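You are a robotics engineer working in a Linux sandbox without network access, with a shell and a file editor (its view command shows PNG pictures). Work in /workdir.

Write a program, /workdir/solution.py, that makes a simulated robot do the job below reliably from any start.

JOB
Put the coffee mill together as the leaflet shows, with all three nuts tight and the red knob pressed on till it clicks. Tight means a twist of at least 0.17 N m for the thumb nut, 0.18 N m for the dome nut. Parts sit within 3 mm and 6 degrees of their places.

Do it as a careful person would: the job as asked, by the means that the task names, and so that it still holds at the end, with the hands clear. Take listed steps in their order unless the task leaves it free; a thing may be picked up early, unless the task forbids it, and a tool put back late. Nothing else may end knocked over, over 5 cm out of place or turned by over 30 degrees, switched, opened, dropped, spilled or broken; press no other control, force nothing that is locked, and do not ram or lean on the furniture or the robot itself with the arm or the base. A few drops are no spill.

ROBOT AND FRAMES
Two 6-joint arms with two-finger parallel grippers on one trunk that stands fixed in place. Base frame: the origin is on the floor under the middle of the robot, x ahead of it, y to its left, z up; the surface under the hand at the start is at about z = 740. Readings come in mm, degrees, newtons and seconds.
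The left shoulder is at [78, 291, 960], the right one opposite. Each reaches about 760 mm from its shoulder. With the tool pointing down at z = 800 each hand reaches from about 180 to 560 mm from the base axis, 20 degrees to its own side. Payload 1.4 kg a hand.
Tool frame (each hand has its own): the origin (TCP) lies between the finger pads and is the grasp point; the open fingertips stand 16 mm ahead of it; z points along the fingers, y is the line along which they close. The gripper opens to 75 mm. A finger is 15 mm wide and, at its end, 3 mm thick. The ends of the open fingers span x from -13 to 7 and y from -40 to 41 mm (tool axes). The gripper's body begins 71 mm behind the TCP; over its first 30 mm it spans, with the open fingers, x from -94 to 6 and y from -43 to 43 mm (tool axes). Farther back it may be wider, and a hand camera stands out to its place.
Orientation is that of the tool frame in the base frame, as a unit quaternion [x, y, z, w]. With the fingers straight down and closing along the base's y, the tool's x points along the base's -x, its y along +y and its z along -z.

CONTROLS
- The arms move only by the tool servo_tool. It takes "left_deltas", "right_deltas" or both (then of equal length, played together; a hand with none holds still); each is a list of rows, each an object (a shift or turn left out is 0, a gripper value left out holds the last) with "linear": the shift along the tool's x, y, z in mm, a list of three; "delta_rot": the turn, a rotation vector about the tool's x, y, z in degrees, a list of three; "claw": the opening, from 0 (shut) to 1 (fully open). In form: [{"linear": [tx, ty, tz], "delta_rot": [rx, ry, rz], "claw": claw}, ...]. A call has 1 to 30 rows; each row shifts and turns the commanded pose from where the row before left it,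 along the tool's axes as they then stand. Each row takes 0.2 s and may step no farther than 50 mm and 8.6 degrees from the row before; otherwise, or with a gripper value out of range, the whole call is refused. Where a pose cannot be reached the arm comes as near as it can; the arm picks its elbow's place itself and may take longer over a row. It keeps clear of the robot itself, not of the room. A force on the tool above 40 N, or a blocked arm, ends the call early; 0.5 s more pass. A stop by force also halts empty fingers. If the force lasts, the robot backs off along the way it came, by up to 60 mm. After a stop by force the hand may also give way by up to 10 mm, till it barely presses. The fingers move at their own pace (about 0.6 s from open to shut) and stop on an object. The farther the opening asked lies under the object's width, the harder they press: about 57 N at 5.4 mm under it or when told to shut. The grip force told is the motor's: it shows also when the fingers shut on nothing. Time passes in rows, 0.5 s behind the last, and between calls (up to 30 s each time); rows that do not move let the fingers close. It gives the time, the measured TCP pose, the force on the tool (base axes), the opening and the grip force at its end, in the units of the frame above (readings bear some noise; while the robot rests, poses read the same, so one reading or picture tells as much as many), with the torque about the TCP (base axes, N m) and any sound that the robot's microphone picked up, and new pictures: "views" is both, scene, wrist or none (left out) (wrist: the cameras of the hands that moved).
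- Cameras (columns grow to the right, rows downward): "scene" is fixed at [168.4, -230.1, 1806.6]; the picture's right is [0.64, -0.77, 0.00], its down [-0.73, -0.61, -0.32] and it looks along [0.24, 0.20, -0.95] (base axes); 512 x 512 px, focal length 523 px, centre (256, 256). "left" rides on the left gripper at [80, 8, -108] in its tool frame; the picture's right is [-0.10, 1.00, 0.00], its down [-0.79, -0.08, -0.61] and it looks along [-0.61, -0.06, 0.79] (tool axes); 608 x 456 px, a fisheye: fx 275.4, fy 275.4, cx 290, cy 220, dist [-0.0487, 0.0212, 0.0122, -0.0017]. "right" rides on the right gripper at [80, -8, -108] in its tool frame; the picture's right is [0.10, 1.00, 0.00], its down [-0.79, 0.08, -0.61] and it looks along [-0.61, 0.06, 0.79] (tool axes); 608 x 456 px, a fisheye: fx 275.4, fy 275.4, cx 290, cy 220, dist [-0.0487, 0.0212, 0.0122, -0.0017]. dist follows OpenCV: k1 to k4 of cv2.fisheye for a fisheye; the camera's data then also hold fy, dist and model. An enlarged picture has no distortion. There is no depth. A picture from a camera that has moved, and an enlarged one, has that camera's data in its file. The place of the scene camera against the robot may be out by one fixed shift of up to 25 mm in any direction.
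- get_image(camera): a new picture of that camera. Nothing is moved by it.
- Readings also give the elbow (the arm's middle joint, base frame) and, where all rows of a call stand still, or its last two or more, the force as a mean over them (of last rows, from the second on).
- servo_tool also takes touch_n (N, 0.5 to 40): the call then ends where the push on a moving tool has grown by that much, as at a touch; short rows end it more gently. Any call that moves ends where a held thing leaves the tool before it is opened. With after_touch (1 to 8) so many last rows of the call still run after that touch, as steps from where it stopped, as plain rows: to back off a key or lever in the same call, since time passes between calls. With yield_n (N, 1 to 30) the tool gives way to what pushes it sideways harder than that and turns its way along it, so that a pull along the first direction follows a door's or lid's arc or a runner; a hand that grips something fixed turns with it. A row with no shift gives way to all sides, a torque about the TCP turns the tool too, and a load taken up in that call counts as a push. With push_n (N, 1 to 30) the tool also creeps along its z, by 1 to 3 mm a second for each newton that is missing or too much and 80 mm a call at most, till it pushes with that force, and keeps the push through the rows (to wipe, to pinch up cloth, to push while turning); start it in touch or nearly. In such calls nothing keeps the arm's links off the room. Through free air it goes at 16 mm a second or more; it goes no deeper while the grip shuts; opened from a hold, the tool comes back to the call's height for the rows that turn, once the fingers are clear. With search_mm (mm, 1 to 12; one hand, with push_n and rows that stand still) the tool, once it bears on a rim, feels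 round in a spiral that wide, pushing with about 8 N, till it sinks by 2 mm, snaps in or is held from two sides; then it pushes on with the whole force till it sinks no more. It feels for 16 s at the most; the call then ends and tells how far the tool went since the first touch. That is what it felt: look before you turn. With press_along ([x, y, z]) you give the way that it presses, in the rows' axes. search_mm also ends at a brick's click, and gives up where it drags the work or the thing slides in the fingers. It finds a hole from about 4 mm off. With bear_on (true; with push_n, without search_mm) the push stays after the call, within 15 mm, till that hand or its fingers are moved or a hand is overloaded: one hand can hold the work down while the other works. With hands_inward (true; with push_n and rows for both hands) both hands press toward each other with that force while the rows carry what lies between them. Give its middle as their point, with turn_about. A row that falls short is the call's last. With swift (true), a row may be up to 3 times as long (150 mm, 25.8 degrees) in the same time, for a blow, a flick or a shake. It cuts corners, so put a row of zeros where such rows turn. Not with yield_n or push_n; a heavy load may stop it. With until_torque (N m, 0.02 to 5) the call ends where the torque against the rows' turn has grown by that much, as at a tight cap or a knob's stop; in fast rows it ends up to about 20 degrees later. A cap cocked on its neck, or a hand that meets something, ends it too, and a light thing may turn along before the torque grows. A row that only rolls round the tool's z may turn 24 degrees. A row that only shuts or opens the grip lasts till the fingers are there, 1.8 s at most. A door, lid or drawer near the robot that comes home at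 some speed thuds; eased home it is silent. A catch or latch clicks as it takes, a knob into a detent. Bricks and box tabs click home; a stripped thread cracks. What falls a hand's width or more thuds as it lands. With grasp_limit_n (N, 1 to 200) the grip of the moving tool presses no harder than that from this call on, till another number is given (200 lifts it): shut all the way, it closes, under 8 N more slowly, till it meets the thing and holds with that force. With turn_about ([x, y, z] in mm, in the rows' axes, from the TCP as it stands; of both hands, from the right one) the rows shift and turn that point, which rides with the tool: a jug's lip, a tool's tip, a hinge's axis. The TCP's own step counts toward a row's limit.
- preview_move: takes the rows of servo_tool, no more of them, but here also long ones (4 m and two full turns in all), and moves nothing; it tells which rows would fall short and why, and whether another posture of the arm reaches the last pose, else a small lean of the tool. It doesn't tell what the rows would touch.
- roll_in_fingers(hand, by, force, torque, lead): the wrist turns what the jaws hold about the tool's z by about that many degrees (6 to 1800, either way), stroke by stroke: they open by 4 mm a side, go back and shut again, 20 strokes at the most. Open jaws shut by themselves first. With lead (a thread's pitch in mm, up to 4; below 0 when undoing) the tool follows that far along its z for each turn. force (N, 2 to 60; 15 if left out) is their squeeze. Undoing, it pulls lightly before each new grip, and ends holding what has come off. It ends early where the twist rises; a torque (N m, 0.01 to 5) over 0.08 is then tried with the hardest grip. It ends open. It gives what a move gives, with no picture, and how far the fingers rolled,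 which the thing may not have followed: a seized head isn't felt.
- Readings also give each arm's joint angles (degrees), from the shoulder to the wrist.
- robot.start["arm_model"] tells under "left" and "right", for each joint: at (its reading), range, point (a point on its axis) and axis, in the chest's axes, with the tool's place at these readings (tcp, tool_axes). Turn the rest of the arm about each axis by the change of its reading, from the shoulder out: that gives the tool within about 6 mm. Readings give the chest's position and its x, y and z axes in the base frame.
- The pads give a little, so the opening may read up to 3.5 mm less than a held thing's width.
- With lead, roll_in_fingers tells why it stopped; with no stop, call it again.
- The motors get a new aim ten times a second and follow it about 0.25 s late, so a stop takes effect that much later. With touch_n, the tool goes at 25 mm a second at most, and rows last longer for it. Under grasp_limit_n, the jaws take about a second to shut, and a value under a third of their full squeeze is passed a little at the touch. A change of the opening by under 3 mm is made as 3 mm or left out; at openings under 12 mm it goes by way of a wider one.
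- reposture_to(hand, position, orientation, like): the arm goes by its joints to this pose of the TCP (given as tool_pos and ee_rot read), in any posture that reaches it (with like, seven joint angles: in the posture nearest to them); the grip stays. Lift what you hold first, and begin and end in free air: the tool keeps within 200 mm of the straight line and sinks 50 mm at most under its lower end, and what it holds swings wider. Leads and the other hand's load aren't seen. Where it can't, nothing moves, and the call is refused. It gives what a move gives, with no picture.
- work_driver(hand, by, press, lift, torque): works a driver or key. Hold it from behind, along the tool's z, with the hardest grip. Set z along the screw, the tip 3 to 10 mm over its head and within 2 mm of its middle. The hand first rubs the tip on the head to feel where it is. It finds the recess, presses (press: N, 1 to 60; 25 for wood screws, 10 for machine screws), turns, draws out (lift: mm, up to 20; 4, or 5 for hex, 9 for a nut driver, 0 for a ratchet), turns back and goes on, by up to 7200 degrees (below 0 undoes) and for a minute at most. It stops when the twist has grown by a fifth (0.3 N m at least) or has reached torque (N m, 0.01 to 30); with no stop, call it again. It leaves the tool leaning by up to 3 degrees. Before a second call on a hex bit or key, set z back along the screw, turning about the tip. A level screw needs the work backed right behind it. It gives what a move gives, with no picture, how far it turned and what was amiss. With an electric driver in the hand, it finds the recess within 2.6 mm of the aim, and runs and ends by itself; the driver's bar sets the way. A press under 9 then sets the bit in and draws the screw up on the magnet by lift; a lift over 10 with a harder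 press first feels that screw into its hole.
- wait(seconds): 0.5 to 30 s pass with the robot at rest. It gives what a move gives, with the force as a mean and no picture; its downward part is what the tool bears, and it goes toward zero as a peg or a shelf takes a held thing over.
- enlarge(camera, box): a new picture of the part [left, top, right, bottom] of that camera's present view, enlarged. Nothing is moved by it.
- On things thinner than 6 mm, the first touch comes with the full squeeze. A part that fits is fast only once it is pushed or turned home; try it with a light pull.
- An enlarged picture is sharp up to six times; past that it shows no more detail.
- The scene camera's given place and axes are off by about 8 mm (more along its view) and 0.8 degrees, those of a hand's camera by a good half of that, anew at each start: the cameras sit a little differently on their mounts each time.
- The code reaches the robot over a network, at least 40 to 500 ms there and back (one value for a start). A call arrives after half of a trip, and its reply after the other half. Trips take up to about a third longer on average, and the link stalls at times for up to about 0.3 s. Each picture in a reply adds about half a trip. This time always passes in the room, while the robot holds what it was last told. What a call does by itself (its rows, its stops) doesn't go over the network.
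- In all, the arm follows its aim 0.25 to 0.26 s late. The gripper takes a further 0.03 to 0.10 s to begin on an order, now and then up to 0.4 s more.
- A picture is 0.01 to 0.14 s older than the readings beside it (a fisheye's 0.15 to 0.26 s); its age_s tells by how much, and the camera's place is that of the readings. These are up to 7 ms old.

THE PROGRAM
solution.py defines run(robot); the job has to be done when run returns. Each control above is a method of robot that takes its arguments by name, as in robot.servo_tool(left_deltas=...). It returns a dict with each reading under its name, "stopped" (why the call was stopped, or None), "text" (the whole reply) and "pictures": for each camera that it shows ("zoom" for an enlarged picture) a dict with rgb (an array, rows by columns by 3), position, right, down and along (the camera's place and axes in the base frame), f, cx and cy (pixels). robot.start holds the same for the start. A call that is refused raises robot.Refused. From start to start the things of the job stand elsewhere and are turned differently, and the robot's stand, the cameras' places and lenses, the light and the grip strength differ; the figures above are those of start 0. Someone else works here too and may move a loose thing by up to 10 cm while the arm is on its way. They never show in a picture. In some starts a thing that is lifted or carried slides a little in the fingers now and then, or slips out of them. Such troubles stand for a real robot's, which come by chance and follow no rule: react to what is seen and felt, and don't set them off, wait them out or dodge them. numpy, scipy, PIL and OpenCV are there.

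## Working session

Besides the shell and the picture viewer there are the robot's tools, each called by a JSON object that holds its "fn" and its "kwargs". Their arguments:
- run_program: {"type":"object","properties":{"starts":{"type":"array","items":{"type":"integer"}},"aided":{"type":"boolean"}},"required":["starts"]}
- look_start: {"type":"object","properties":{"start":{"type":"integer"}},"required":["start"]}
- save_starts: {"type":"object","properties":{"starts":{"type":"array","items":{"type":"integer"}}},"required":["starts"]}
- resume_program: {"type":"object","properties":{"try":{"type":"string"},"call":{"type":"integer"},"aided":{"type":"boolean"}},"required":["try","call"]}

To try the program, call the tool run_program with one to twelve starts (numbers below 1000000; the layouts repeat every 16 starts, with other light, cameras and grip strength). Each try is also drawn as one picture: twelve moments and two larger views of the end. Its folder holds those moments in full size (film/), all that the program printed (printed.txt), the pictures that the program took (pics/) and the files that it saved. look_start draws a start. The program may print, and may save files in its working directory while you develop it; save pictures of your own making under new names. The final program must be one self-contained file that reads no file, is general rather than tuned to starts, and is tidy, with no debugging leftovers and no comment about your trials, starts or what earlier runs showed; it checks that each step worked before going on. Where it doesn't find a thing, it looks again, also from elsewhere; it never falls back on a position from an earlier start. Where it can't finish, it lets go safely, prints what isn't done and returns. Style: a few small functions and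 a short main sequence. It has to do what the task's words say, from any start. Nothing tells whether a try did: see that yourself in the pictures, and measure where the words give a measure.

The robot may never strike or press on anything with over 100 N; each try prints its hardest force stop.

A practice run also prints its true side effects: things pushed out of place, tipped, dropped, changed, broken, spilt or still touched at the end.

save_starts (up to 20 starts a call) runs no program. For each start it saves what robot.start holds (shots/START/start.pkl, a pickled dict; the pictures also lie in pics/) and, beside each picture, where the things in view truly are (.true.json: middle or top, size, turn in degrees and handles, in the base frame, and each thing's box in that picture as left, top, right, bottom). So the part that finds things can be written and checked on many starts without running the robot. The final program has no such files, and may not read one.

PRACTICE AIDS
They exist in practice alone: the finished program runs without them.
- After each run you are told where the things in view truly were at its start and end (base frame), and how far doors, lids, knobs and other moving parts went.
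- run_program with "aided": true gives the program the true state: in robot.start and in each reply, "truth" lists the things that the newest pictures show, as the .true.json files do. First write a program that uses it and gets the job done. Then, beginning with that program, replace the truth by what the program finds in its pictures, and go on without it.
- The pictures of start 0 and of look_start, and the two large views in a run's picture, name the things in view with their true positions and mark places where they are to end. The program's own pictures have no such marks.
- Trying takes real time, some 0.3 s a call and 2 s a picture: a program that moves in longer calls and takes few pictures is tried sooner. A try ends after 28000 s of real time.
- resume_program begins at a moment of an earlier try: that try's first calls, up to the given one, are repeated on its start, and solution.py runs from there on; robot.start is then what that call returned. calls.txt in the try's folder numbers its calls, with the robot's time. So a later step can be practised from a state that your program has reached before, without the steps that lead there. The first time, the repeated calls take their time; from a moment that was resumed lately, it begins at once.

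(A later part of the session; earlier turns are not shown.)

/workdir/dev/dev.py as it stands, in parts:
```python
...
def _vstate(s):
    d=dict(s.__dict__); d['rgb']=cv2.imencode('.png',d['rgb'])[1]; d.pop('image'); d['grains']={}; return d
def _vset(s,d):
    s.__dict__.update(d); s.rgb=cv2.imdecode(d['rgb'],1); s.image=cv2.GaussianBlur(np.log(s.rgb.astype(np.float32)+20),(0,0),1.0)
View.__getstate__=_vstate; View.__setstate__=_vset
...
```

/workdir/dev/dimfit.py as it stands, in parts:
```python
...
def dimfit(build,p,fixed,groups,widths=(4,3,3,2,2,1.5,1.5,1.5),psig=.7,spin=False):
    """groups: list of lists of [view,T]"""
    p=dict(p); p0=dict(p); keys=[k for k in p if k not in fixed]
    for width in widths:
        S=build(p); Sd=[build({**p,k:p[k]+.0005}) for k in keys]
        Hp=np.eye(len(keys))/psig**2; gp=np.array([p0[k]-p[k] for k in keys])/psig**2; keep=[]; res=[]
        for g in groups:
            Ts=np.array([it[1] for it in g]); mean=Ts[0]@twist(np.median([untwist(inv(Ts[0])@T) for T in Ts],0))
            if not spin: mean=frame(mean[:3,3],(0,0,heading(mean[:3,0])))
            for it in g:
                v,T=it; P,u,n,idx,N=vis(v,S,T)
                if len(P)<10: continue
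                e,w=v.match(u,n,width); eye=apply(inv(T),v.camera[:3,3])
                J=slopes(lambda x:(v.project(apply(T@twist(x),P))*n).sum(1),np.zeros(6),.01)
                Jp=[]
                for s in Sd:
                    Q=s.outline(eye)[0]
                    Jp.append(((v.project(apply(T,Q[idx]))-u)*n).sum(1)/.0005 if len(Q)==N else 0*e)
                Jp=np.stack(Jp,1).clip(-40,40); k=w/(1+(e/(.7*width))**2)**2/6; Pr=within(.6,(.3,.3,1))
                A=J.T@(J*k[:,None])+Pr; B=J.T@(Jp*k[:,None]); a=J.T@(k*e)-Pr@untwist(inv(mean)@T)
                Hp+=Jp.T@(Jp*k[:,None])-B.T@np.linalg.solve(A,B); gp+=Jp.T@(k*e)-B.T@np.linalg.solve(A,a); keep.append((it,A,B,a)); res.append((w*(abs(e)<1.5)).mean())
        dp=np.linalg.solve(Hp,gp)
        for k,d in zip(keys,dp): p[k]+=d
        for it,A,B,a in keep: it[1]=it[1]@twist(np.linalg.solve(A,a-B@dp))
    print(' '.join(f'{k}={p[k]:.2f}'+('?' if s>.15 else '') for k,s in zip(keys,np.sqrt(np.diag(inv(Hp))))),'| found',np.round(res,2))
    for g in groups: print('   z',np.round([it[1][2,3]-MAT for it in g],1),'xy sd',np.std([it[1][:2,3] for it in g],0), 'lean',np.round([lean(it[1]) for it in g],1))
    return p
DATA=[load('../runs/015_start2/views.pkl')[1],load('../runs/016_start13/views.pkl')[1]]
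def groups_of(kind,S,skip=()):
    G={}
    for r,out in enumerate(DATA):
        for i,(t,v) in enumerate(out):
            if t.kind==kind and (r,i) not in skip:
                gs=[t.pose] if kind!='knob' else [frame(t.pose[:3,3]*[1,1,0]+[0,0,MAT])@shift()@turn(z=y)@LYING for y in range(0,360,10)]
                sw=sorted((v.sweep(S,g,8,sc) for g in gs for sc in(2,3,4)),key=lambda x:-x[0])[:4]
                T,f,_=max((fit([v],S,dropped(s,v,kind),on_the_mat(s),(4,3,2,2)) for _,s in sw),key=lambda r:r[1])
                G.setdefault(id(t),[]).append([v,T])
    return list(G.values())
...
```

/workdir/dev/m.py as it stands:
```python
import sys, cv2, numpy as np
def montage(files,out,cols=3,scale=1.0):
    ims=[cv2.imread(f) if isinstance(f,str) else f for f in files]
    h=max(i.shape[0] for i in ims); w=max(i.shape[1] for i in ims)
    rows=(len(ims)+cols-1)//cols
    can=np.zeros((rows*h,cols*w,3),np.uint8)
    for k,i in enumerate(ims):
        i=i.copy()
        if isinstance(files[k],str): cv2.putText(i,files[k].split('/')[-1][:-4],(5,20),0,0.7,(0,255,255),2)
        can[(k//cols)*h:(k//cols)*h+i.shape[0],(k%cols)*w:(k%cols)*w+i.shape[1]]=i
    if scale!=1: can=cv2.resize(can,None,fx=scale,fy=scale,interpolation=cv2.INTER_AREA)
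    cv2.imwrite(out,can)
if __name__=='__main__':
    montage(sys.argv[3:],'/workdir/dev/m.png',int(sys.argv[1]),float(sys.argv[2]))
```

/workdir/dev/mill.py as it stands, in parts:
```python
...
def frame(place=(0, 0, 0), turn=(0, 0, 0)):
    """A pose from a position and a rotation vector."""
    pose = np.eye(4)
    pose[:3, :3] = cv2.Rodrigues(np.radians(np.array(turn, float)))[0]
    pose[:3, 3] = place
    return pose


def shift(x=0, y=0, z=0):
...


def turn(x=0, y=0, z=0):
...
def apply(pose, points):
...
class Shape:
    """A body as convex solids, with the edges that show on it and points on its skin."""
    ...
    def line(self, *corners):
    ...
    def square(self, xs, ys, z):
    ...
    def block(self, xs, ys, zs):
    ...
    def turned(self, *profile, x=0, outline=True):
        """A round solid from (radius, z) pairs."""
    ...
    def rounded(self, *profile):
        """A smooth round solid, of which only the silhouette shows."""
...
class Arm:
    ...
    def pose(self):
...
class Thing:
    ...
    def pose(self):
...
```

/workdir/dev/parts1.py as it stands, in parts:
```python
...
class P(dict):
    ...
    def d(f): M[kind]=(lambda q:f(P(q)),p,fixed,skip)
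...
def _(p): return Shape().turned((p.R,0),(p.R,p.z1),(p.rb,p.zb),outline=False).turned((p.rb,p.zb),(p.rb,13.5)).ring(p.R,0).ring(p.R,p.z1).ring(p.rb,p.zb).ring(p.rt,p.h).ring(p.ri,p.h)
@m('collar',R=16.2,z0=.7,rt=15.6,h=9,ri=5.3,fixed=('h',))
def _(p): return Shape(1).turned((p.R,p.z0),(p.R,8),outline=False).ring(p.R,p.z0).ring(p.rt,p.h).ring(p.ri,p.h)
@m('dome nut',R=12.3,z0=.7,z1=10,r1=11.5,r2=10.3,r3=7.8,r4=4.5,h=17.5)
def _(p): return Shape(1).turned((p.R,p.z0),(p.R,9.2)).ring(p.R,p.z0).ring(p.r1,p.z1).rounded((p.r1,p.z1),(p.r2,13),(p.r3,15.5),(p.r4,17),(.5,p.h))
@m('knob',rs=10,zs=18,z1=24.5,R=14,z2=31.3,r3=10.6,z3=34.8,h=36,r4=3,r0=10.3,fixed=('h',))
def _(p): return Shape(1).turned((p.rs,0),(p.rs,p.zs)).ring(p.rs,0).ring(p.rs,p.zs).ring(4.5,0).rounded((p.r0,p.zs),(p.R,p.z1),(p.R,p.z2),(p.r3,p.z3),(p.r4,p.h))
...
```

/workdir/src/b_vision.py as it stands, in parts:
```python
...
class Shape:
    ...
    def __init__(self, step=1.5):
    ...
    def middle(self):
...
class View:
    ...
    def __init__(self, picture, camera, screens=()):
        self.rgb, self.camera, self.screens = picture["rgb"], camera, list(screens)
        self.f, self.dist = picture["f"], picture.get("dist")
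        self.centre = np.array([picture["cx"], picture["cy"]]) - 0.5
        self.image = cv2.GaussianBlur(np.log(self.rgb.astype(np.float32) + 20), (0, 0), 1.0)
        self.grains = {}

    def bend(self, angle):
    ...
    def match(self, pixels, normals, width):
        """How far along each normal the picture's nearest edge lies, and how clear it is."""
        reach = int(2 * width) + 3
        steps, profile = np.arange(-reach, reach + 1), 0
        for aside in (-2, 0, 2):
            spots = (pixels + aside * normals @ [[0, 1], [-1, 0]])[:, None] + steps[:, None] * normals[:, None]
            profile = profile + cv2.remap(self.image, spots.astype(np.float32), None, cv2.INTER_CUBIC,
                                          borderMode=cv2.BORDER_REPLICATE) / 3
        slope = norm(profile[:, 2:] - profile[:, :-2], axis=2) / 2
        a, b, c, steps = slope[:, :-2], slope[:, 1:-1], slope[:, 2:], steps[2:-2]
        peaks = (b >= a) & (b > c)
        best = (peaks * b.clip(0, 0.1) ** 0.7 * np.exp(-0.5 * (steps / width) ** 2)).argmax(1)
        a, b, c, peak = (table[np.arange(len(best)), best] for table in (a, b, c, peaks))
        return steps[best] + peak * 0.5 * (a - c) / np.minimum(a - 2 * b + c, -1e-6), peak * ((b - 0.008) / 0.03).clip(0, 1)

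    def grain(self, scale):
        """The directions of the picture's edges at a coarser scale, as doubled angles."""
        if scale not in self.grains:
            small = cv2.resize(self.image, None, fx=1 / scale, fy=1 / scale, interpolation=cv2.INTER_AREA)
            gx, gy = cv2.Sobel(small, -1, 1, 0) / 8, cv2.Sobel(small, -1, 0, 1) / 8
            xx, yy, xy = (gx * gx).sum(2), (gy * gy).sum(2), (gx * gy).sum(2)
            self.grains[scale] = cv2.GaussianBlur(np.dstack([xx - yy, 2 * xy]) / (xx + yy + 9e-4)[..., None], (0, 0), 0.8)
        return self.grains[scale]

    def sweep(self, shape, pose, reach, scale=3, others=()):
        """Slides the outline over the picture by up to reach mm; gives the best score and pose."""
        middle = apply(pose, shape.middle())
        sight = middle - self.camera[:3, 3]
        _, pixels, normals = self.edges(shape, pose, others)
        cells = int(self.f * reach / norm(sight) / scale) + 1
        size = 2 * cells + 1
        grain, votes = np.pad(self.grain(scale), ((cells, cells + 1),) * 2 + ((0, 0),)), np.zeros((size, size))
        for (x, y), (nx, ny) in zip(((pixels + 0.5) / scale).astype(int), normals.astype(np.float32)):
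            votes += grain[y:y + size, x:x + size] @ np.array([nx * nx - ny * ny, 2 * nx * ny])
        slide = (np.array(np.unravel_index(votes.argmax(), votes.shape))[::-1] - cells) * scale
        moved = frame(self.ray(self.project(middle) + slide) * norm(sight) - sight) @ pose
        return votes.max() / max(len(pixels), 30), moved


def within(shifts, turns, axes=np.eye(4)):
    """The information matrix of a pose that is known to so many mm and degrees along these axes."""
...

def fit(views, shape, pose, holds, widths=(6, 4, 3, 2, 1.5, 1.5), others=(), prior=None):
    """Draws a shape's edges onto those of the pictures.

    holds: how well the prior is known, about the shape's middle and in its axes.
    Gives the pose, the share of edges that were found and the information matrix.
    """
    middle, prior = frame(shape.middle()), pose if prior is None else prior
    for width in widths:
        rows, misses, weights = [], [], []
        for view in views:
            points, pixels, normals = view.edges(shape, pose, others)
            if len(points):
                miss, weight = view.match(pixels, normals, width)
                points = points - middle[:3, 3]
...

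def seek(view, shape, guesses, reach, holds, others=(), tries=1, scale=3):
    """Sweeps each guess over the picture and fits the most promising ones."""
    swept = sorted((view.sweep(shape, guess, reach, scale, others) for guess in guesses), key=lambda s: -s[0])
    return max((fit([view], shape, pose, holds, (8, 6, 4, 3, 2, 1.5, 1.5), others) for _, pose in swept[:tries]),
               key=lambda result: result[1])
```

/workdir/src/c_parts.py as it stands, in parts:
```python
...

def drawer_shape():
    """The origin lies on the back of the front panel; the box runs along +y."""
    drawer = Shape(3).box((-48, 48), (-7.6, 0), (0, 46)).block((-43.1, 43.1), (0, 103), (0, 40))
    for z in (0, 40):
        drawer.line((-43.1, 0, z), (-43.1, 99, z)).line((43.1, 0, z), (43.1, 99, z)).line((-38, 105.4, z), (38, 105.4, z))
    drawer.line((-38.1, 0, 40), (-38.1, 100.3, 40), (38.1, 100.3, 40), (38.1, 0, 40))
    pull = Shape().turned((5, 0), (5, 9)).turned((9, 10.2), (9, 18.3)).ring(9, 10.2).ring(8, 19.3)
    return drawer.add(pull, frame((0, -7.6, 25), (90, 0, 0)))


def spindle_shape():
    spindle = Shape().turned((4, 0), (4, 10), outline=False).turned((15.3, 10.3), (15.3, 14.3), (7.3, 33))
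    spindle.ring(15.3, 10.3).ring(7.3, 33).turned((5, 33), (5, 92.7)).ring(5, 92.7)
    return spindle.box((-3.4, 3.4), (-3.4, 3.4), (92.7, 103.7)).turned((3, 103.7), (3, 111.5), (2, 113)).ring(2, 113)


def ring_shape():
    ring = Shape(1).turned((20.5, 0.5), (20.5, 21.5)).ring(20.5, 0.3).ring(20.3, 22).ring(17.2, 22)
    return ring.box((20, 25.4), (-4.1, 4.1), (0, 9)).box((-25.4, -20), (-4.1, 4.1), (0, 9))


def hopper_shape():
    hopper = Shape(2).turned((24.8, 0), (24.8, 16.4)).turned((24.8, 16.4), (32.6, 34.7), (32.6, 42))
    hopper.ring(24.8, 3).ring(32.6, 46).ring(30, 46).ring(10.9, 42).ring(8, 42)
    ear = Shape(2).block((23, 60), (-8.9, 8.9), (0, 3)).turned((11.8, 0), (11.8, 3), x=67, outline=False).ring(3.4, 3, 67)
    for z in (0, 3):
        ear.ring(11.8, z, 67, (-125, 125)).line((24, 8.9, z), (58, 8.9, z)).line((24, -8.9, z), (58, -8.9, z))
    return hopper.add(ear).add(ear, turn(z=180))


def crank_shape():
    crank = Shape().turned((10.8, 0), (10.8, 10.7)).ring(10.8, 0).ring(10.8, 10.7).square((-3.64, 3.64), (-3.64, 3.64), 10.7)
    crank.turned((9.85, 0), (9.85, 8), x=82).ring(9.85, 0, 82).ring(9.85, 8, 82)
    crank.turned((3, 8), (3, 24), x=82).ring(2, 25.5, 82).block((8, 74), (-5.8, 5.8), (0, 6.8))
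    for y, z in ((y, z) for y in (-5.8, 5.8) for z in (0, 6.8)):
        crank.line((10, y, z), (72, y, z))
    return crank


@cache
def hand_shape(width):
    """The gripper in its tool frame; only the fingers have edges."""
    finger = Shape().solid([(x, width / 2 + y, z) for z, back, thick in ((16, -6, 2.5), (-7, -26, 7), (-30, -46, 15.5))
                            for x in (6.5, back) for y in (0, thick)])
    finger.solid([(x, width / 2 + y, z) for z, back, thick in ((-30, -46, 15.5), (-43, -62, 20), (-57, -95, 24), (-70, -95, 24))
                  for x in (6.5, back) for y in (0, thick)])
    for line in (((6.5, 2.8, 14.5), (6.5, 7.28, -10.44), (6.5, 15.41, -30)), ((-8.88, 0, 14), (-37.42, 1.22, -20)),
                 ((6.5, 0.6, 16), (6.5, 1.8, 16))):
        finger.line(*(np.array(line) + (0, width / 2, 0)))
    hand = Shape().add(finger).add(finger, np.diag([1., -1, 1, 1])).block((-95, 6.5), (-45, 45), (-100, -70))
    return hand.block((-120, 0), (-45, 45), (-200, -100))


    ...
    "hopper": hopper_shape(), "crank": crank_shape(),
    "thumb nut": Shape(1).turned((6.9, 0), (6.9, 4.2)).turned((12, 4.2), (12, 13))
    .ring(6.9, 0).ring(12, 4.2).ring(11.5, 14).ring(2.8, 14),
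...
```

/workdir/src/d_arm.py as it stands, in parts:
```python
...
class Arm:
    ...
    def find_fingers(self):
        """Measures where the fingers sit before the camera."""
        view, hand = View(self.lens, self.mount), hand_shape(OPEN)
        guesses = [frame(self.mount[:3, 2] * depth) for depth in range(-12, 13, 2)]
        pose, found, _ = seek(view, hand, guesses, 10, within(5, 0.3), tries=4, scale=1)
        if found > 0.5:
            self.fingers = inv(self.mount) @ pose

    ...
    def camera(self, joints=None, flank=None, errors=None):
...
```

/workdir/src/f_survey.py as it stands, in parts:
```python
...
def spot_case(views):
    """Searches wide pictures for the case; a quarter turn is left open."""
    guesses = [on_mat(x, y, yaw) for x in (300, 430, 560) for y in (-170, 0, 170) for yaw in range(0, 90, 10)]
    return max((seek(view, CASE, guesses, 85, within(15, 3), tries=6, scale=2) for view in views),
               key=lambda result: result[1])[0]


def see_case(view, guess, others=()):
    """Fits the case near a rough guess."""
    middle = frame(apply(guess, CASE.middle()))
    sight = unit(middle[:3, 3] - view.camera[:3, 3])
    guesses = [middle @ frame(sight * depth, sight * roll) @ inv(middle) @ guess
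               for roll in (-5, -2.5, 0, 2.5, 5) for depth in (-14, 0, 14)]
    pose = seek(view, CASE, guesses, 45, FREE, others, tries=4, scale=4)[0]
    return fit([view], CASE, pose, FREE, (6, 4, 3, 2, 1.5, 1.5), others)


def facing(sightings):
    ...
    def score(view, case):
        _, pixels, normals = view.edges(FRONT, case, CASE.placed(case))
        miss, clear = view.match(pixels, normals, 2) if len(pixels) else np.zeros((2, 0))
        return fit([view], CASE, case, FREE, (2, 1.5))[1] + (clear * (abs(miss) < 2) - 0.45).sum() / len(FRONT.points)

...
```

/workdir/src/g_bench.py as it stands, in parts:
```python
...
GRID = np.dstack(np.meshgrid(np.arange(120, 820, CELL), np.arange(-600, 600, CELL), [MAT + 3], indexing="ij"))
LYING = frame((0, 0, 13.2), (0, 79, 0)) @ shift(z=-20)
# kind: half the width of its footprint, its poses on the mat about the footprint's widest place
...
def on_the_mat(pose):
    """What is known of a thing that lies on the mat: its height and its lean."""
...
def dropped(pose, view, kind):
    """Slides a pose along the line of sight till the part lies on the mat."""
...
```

```bash
cd /workdir/dev; sed -i 's/v.sweep(S,g,8,sc)/v.sweep(S,g,20 if kind=="knob" else 8,sc)/' dimfit.py
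python - <<'EOF'
s=open('parts1.py').read()
s=s.replace("R=16.2,z0=.7,rt=15.6,h=9,ri=5.3","R=16.7,z0=.7,rt=16.05,h=9,ri=5.45").replace("R=12.3,z0=.7,z1=10,r1=11.5,r2=10.3,r3=7.8,r4=4.5,h=17.5","R=12.8,z0=.7,z1=10.3,r1=12,r2=10.9,r3=8.3,r4=4.7,h=17.7")
open('parts1.py','w').write(s)
EOF
python parts1.py collar "dome nut" knob
```

```text
collar
R=16.95 z0=0.57? rt=16.07 h=8.80? ri=5.43 | found [0.88 0.85 0.88 0.89 0.91 0.86 0.87 0.9  0.88 0.93]
   z [-0.1 -0.  -0.2] xy sd [0.22 0.48] lean [0.  0.  0.2]
   z [-0.3 -0.5 -0.2 -0.2 -0.2 -0.2 -0.3] xy sd [0.82 0.3 ] lean [0.2 0.1 0.1 0.1 0.1 0.1 0.1]
dome nut
R=12.74 z0=0.66? z1=10.16? r1=12.14 r2=10.83 r3=8.12? r4=4.55? h=17.70? | found [0.48 0.5  0.58 0.61 0.47 0.57]
   z [-0.8 -0.2 -0.8  0.2  0.2 -0.1] xy sd [1.02 0.66] lean [0.1 0.  0.  0.1 0.1 0. ]
knob
rs=9.82 zs=17.69 z1=23.18 R=14.06 z2=31.39 r3=10.60? z3=34.38? h=35.31? r4=2.98? r0=10.13 | found [0.72 0.87 0.45 0.33 0.44 0.47 0.46]
   z [9.2 9.3 9.2 7.9 7.9 9.1 9.2] xy sd [0.45 0.67] lean [79.  78.9 79.1 79.2 79.3 79.1 79.1]
```

View /workdir/dev/m.png

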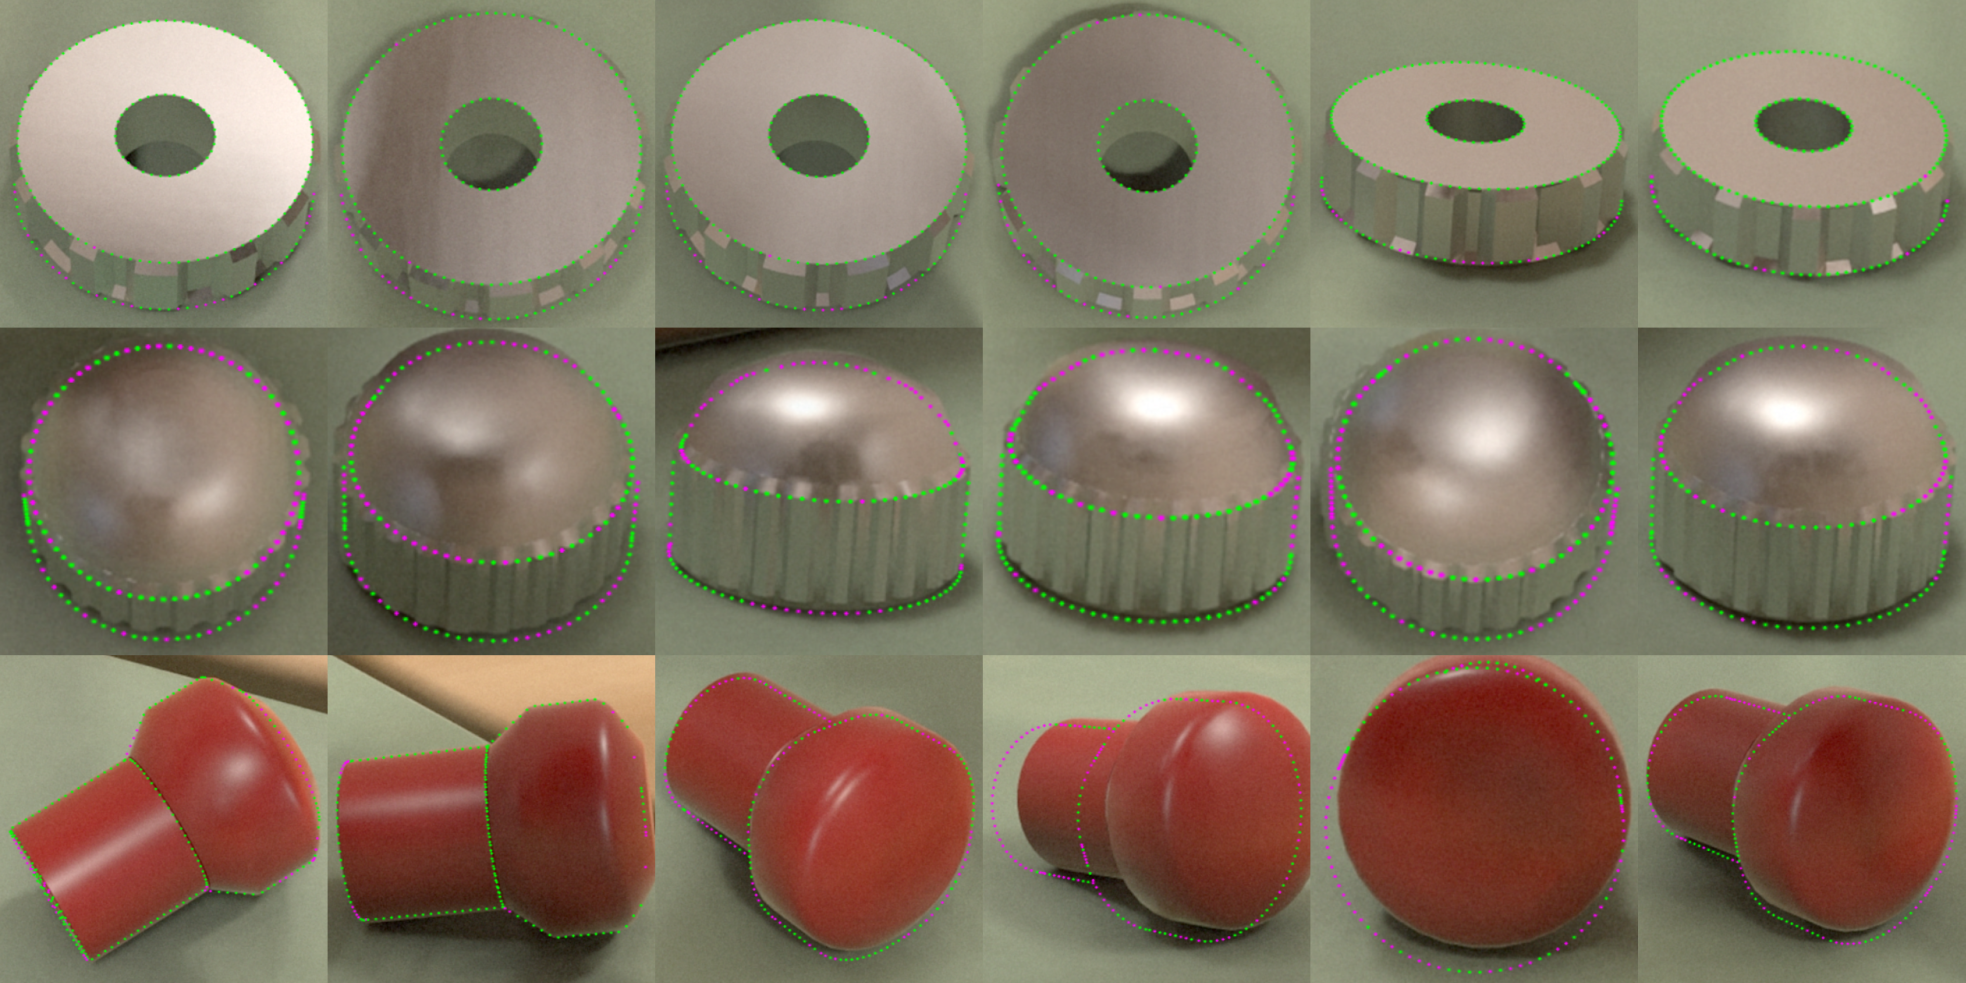

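```bash
cd /workdir; python - <<'EOF'
p='/workdir/src/b_vision.py'; s=open(p).read()
s=s.replace("""        self.grains = {}
""","""        self.vivid, self.grains = 2.8 * self.image - 2 * self.image.mean(2, keepdims=True), {}
""").replace("cv2.remap(self.image, spots","cv2.remap(self.vivid, spots").replace("cv2.resize(self.image, None","cv2.resize(self.vivid, None")
open(p,'w').write(s)
p='/workdir/dev/dev.py'; s=open(p).read()
s=s.replace("d.pop('image');","d.pop('image'); d.pop('vivid');")
s=s.replace("s.__dict__.update(d); s.rgb=cv2.imdecode(d['rgb'],1); s.image=cv2.GaussianBlur(np.log(s.rgb.astype(np.float32)+20),(0,0),1.0)","View.__init__(s,dict(rgb=cv2.imdecode(d.pop('rgb'),1),f=0,cx=0,cy=0),None); s.__dict__.update(d)")
open(p,'w').write(s)
p='/workdir/dev/dimfit.py'; s=open(p).read()
s=s.replace("Pr=within(.6,(.3,.3,1))","Pr=within(.7,(.3,.3,1)) if not spin else within(1.5,(3,3,30))")
s=s.replace("(4,3,2,2)) for _,s in sw)","(6,4,3,3,2,2)) for _,s in sw)")
open(p,'w').write(s)
s=open('dev/parts1.py').read()
s=s.replace("R=12.8,z0=.7,z1=10.3,r1=12,r2=10.9,r3=8.3,r4=4.7,h=17.7","R=12.8,z0=.7,z1=10.,r1=12,r2=11.2,r3=8.9,r4=5.5,h=17.9").replace("z1=24.5,R=14,z2=31.3,r3=10.6,z3=34.8","z1=23.5,R=14,z2=31.3,r3=10.6,z3=34.8")
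open('dev/parts1.py','w').write(s)
EOF
cd dev; python parts1.py "dome nut" knob
```

```text
dome nut
R=12.89 z0=0.65 z1=10.00? r1=12.39 r2=11.21 r3=9.77 r4=5.55? h=17.90? | found [0.53 0.74 0.7  0.75 0.68 0.75]
   z [-0.8 -0.2 -0.8  0.2  0.2 -0.1] xy sd [0.8  0.34] lean [0.1 0.1 0.1 0.1 0.  0.1]
knob
rs=9.96 zs=17.88 z1=23.18? R=14.12 z2=31.57? r3=10.65? z3=34.61? h=36.06? r4=3.03? r0=10.32 | found [0.84 0.93 0.45 0.48 0.44 0.54 0.55]
   z [7.4 8.5 8.5 9.4 8.4 9.3 9. ] xy sd [3.22 2.61] lean [77.4 78.2 79.6 82.  81.1 80.4 79.2]
```

View /workdir/dev/m.png

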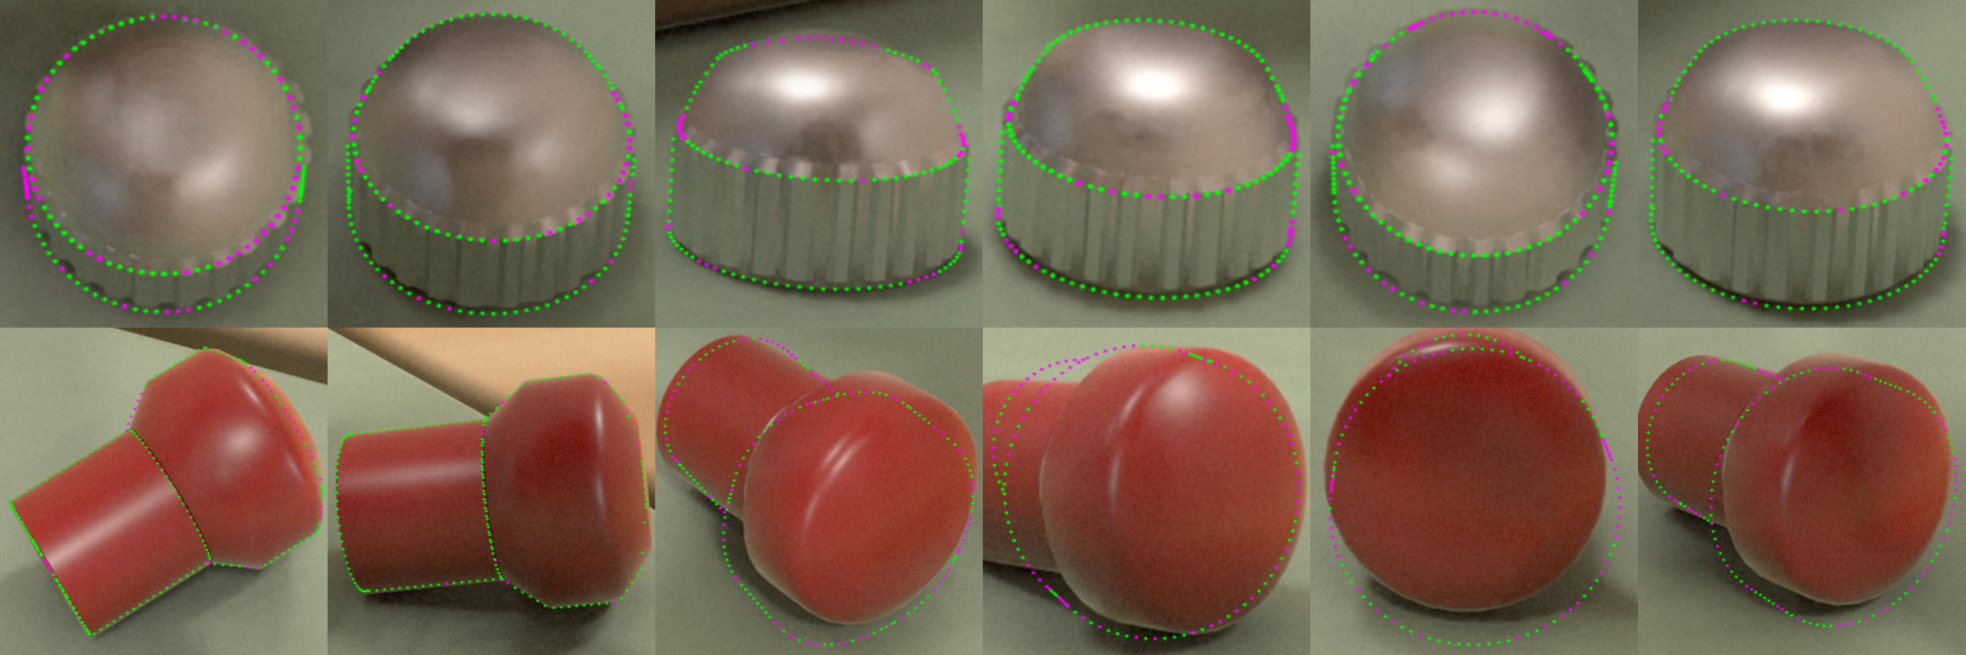

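```bash
cd /workdir; python - <<'EOF'
p='/workdir/src/b_vision.py'; s=open(p).read()
s=s.replace("""self.image.mean(2, keepdims=True), {}
""","""self.image.mean(2, keepdims=True), {}
        self.noise = np.median(norm(self.vivid[2::4] - self.vivid[:-2:4], axis=2)) / 2
""")
s=s.replace("""        best = (peaks * b.clip(0, 0.1) ** 0.7 *""","""        best = (peaks * (b - self.noise).clip(1e-4, 0.12) ** 0.8 *""")
s=s.replace("""        return steps[best] + peak * 0.5 * (a - c) / np.minimum(a - 2 * b + c, -1e-6), peak * ((b - 0.008) / 0.03).clip(0, 1)""",
"""        clear = peak * ((b - 1.4 * self.noise) / 0.03).clip(0, 1)
        return steps[best] + peak * 0.5 * (a - c) / np.minimum(a - 2 * b + c, -1e-6), clear""")
s=s.replace("(xx + yy + 9e-4)","(xx + yy + 3e-3)")
s=s.replace('''    def sweep(self, shape, pose, reach, scale=3, others=()):''','''    def detail(self, place):
        """Pixels per mm at a place."""
        return self.f / norm(place - self.camera[:3, 3])

    def sweep(self, shape, pose, reach, slack=1.0, others=()):''')
s=s.replace('''        cells = int(self.f * reach / norm(sight) / scale) + 1
''','''        scale = max(1, round(slack * self.detail(middle)))
        cells = int(reach * self.detail(middle) / scale) + 1
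''')
s=s.replace("def fit(views, shape, pose, holds, widths=(6, 4, 3, 2, 1.5, 1.5), others=(), prior=None):","def fit(views, shape, pose, holds, slack=1.0, others=(), prior=None):")
s=s.replace('''    holds: how well the prior is known, about the shape's middle and in its axes.
''','''    holds: how well the prior is known, about the shape's middle and in its axes.
    slack: by how many mm the edges may be off at first.
''')
s=s.replace('''    for width in widths:
        rows, misses, weights = [], [], []''','''    widest = np.clip(1.3 * slack * views[0].detail(apply(pose, shape.middle())), 2, 20)
    for width in [*np.geomspace(widest, 1.5, int(np.log(widest) * 2.5) + 1), 1.5]:
        rows, misses, weights = [], [], []''')
s=s.replace('''def seek(view, shape, guesses, reach, holds, others=(), tries=1, scale=3):''','''def seek(view, shape, guesses, reach, holds, others=(), tries=1, slack=1.0):''')
s=s.replace("view.sweep(shape, guess, reach, scale, others)","view.sweep(shape, guess, reach, slack, others)").replace("holds, (8, 6, 4, 3, 2, 1.5, 1.5), others) for _, pose","holds, 1.5 * slack, others) for _, pose")
open(p,'w').write(s)
p='/workdir/src/d_arm.py'; s=open(p).read()
s=s.replace("tries=4, scale=1)","tries=4, slack=0.7)"); open(p,'w').write(s)
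p='/workdir/src/f_survey.py'; s=open(p).read()
s=s.replace("tries=6, scale=2)","tries=6, slack=3.5)").replace("tries=4, scale=4)","tries=4, slack=2)").replace("FREE, (6, 4, 3, 2, 1.5, 1.5), others)","FREE, 2, others)").replace("FREE, (2, 1.5))","FREE, 0.5)"); open(p,'w').write(s)
p='/workdir/dev/dimfit.py'; s=open(p).read()
s=s.replace("for sc in(2,3,4))","for sc in(.8,))").replace("(6,4,3,3,2,2)) for _,s in sw)","1.2) for _,s in sw)")
open(p,'w').write(s)
EOF
cd dev; python parts1.py; python parts1.py "dome nut" knob >/dev/null
```

```text
ring burr
R=20.80 Rt=20.82 h=21.87? ri=17.47 l=25.66 w=4.12 lh=8.72? z0=0.21? l0=-0.27? | found [0.86 0.7  0.87 0.83]
   z [0.3 1.1 1.1 0.5] xy sd [0.8  0.39] lean [0.1 0.2 0.2 0.2]
thumb nut
rb=6.95? zb=4.10? R=11.93 rt=11.45 h=13.82 ri=2.74 | found [0.76 0.42 0.89 0.87 0.54 0.53 0.81 0.91 0.63 0.78]
   z [0.9 0.2 0.9 0.5 0.3] xy sd [0.54 0.17] lean [0.1 0.  0.1 0.  0.1]
   z [-0.3 -0.3  0.1  0.6  0.6] xy sd [0.69 0.57] lean [0.  0.1 0.1 0.1 0. ]
bush
rb=7.11 zb=8.50? R=10.45 rt=10.48 h=26.96 ri=5.29 z0=0.19 | found [0.92 0.91 0.9  0.92 0.96 0.94 0.94]
   z [-0.3 -0.5  0.2 -0.2  0.1  0.1 -0.1] xy sd [0.61 0.46] lean [0.3 0.1 0.2 0.2 0.2 0.1 0.1]
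lid
R=33.89 z1=1.77 rb=14.91 zb=4.80 rt=14.46 h=13.85 ri=11.03 | found [0.9  0.97 0.92 0.82 0.87]
   z [0.8 0.8 0.9 1.  1. ] xy sd [0.72 0.33] lean [0.2 0.2 0.2 0.2 0.4]
collar
R=16.94 z0=0.64? rt=16.07 h=8.87? ri=5.43 | found [0.86 0.85 0.88 0.86 0.91 0.84 0.85 0.9  0.89 0.95]
   z [-0.1  0.  -0.3] xy sd [0.24 0.51] lean [0.  0.  0.2]
   z [-0.3 -0.5 -0.1 -0.2 -0.3 -0.3 -0.3] xy sd [0.83 0.31] lean [0.2 0.1 0.1 0.1 0.1 0.  0.1]
dome nut
R=12.82 z0=0.71 z1=10.00? r1=12.29 r2=11.11 r3=9.69 r4=5.50? h=17.90? | found [0.5  0.67 0.66 0.73 0.57 0.72]
   z [ 0.2  0.7 -0.4  0.7  0.8  0.5] xy sd [0.88 0.59] lean [0.1 0.1 0.1 0.1 0.  0.1]
knob
rs=10.08 zs=18.07 z1=23.34 R=14.04 z2=31.45 r3=10.62? z3=34.51? h=35.94? r4=3.04? r0=10.11 | found [0.88 0.93 0.92 0.95 0.57 0.87 0.96]
   z [7.8 8.7 8.1 8.3 9.  8.  9.2] xy sd [0.39 1.23] lean [77.2 78.  77.  77.8 79.3 76.9 77.5]
crank
R=10.81 h=11.13? q=3.63 R2=9.81 h2=7.71? L=81.92? rp=2.96 hp=25.08? rt=1.95 w=5.82 hb=6.76? z0=0.11? | found [0.87 0.93 0.86 0.86 0.83]
   z [0.6 0.9 1.4 1.1 1.3] xy sd [0.68 0.39] lean [0.  0.1 0.1 0.  0. ]
spindle
rc=15.25 z0=10.84? z1=14.79? r2=7.36 z2=33.15? rs=4.97 z3=92.74? q=3.31 z4=103.28? rt=2.99 r5=2.00 h=112.54? | found [0.93 0.94 0.91 0.91 0.93 0.93 0.91]
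   z [0.6 0.4] xy sd [0.15 0.22] lean [0. 0.]
   z [ 0.2 -0.   0.   0.5  0.3] xy sd [0.75 0.41] lean [0.5 0.3 0.3 0.  0.1]
hopper
r0=25.07 z1=16.28? R=32.99 z2=34.29? h=45.70 ri=30.34 rb=11.05 zb=41.29? rh=7.35 w=8.92 re=11.94 L=67.89 t=2.21 rs=3.22 | found [0.9  0.81 0.91 0.87 0.84 0.9 ]
   z [0.1 0.6 0.1 0.1 0.1 0.1] xy sd [0.73 0.18] lean [0.  0.2 0.2 0.2 0.3 0.3]
drawer
W=47.49 t=7.60? H=45.93? w=43.11 h=39.16? L=105.61? c=99.00? wc=38.00? wi=38.23 Li=100.55? rp=8.89 p0=10.07 p1=18.05 zp=25.43? z0=0.84? | found [0.87 0.98 0.92 0.96 0.94 0.94 0.94]
   z [-1.8 -1.4] xy sd [0.46 0.24] lean [0.3 0.3]
   z [-1.7 -1.4 -1.9 -1.8 -2. ] xy sd [0.89 0.24] lean [0.3 0.2 0.1 0.2 0.2]
```

View /workdir/dev/m.png

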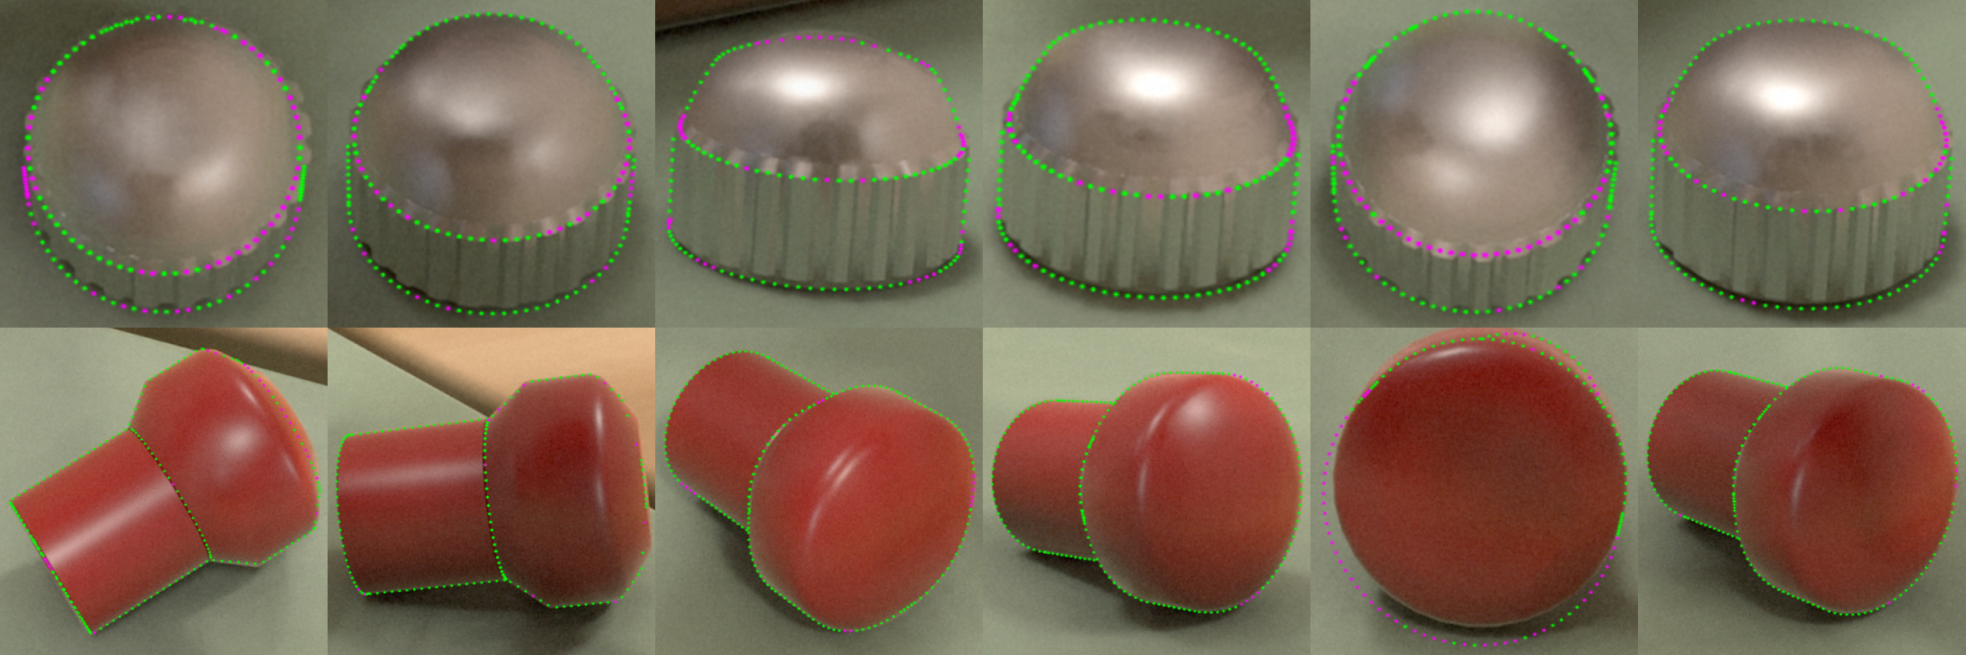

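```bash
cd /workdir; python - <<'EOF'
p='/workdir/src/c_parts.py'; s=open(p).read()
a=s.index("def drawer_shape"); b=s.index("@cache\ndef hand_shape")
s=s[:a]+'''def drawer_shape():
    """The origin lies on the back of the front panel; the box runs along +y."""
    drawer = Shape(3).box((-47.5, 47.5), (-7.6, 0), (0, 45)).block((-43.1, 43.1), (0, 103), (0, 38))
    for z in (0, 38.2):
        drawer.line((-43.1, 0, z), (-43.1, 99, z)).line((43.1, 0, z), (43.1, 99, z)).line((-38, 105.6, z), (38, 105.6, z))
    drawer.line((-38.2, 0, 38.2), (-38.2, 100.5, 38.2), (38.2, 100.5, 38.2), (38.2, 0, 38.2))
    pull = Shape().turned((5, 0), (5, 9)).turned((8.9, 10.1), (8.9, 18.1)).ring(8.9, 10.1).ring(7.9, 19.1)
    return drawer.add(pull, frame((0, -7.6, 24.5), (90, 0, 0)))


def spindle_shape():
    spindle = Shape().turned((4, 0), (4, 10), outline=False).turned((15.25, 11.1), (15.25, 15), (7.35, 33.4))
    spindle.ring(15.25, 11.1).ring(7.35, 33.4).turned((5, 33.4), (5, 93)).ring(5, 93)
    return spindle.box((-3.3, 3.3), (-3.3, 3.3), (93, 103.6)).turned((3, 103.6), (3, 112)).ring(2, 112.8)


def ring_shape():
    ring = Shape(1).turned((20.8, 0.5), (20.8, 21.5)).ring(20.8, 0.4).ring(20.8, 22).ring(17.5, 22)
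    return ring.box((20, 25.65), (-4.1, 4.1), (0, 8.9)).box((-25.65, -20), (-4.1, 4.1), (0, 8.9))


def hopper_shape():
    hopper = Shape(2).turned((25.15, 0), (25.15, 16.3)).turned((25.15, 16.3), (33, 34.3), (33, 41))
    hopper.ring(25.15, 2.5).ring(33, 46).ring(30.35, 46).ring(11.05, 41.5).ring(7.35, 41.5)
    ear = Shape(2).block((23, 60), (-8.9, 8.9), (0, 2.5)).turned((11.85, 0), (11.85, 2.5), x=67.9, outline=False)
    for z in (0, 2.5):
        ear.ring(11.85, z, 67.9, (-125, 125)).line((24, 8.9, z), (58, 8.9, z)).line((24, -8.9, z), (58, -8.9, z))
    return hopper.add(ear.ring(3.4, 2.5, 67.9)).add(ear, turn(z=180))


def crank_shape():
    crank = Shape().turned((10.8, 0), (10.8, 11.6)).ring(10.8, 0.6).ring(10.8, 11.6)
    crank.square((-3.63, 3.63), (-3.63, 3.63), 11.6).turned((9.8, 0), (9.8, 8.2), x=82).ring(9.8, 0.6, 82).ring(9.8, 8.2, 82)
    crank.turned((3, 8.2), (3, 24.5), x=82).ring(2, 25.6, 82).block((8, 74), (-5.85, 5.85), (0, 7.2))
    for y, z in ((y, z) for y in (-5.85, 5.85) for z in (0.6, 7.2)):
        crank.line((10, y, z), (72, y, z))
    return crank


'''+s[b:]
a=s.index('    "thumb nut": Shape')
s=s[:a]+'''    "thumb nut": Shape(1).turned((6.95, 0), (6.95, 4.4)).turned((12.15, 4.4), (12.15, 13))
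    .ring(6.95, 0).ring(12.15, 4.5).ring(11.5, 14).ring(2.8, 14),
    "bush": Shape(1).turned((7.1, 0), (7.1, 8.5)).turned((10.45, 8.5), (10.45, 26.9))
    .ring(7.1, 0.2).ring(10.45, 8.5).ring(10.45, 27).ring(5.3, 27),
    "lid": Shape().turned((33.9, 0.2), (33.9, 2), (14.9, 5), outline=False).turned((14.9, 5), (14.9, 13.5))
    .ring(33.9, 0.2).ring(33.9, 2).ring(14.9, 5).ring(14.45, 14).ring(11.05, 14),
    "collar": Shape(1).turned((16.95, 0.7), (16.95, 8), outline=False).ring(16.95, 0.7).ring(16.07, 9).ring(5.43, 9),
    "dome nut": Shape(1).turned((12.85, 0.7), (12.85, 9.2)).ring(12.85, 0.7).ring(12.3, 10)
    .rounded((12.3, 10), (11.2, 13), (9.5, 15.5), (5.5, 17), (0.5, 17.7)),
    "knob": Shape(1).turned((10.05, 0), (10.05, 18)).ring(10.05, 0).ring(10.05, 18).ring(4.5, 0)
    .rounded((10.1, 18), (14.05, 23.3), (14.05, 31.45), (10.6, 34.5), (3, 36)),
}
'''
open(p,'w').write(s)
p='/workdir/src/g_bench.py'; s=open(p).read()
s=s.replace("LYING = frame((0, 0, 13.2), (0, 79, 0)) @ shift(z=-20)","LYING = frame((0, 0, 12.9), (0, 78, 0)) @ shift(z=-20)")
open(p,'w').write(s)
EOF
cd dev; cat > t.py <<'EOF'
from dimfit import *
rng=np.random.default_rng(0)
for r,out in enumerate(DATA):
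  G={}
  for i,(t,v) in enumerate(out):
    if (r,i) in((0,38),(0,39),(0,40)): continue
    G.setdefault(id(t),(t,[]))[1].append(v)
  for t,vs in G.values():
    S=t.shape; res=[]
    for v in vs:
        g=shift(*rng.normal(0,2.5,2))@t.pose@turn(z=rng.normal(0,1.5))
        gs=[g] if t.kind!='knob' else [frame(g[:3,3]*[1,1,0]+[0,0,MAT])@turn(z=y)@LYING for y in range(0,360,10)]
        sw=sorted((v.sweep(S,g,25 if t.kind=='knob' else 12,.8) for g in gs),key=lambda x:-x[0])[:3]
        T,f,_=max((fit([v],S,dropped(s,v,t.kind),on_the_mat(s),1.2) for _,s in sw),key=lambda r:r[1])
        res.append([*apply(T,S.middle()),f])
    res=np.array(res); d=res[:,:3]-np.median(res[:,:3],0)
    print(t.kind.ljust(10),'dev',np.round(norm(d,axis=1),1),'found',res[:,3],'z %.1f'%(np.median(res[:,2])-apply(t.pose,S.middle())[2]))
EOF
python t.py
```

```text
ring burr  dev [0.8 1.7 0.9 0.4] found [0.85 0.73 0.86 0.78] z 0.6
drawer     dev [0.6 0.6] found [0.86 0.95] z -0.6
hopper     dev [0.3 1.  1.8 0.4 0.5 0.2] found [0.87 0.82 0.89 0.85 0.84 0.88] z -0.2
lid        dev [0.5 0.1 1.7 0.1 0.6 0.3] found [0.87 0.96 0.9  0.81 0.88 0.61] z 0.7
knob       dev [0.9 0.4 0.9 1.1 1.  1.8 1. ] found [0.81 0.91 0.88 0.91 0.56 0.82 0.93] z -0.6
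collar     dev [0.1 0.8 1. ] found [0.87 0.86 0.87] z -0.3
thumb nut  dev [0.9 1.2 0.  1.4 0.2] found [0.79 0.73 0.84 0.84 0.82] z 0.2
thumb nut  dev [2.1 0.6 1.5 1.3 0.6] found [0.79 0.84 0.84 0.82 0.87] z 0.0
spindle    dev [0.6 0.6] found [0.89 0.93] z -0.1
crank      dev [0.6 1.  1.2 0.9 0.9] found [0.82 0.89 0.83 0.84 0.81] z 0.3
drawer     dev [0.3 0.7 2.  0.4 0.2] found [0.91 0.92 0.94 0.93 0.94] z -0.7
spindle    dev [0.6 1.6 0.5 1.5 0.6] found [0.91 0.9  0.9  0.91 0.9 ] z -0.0
collar     dev [1.6 0.3 2.3 0.3 0.7 0.2 0.7] found [0.86 0.91 0.86 0.86 0.91 0.9  0.93] z -0.5
bush       dev [1.1 0.8 0.6 1.5 1.1 1.  0.3] found [0.93 0.83 0.89 0.86 0.89 0.92 0.93] z -0.1
dome nut   dev [1.3 0.8 1.3 1.4 1.7 0.6] found [0.55 0.66 0.68 0.75 0.66 0.7 ] z 0.7
```

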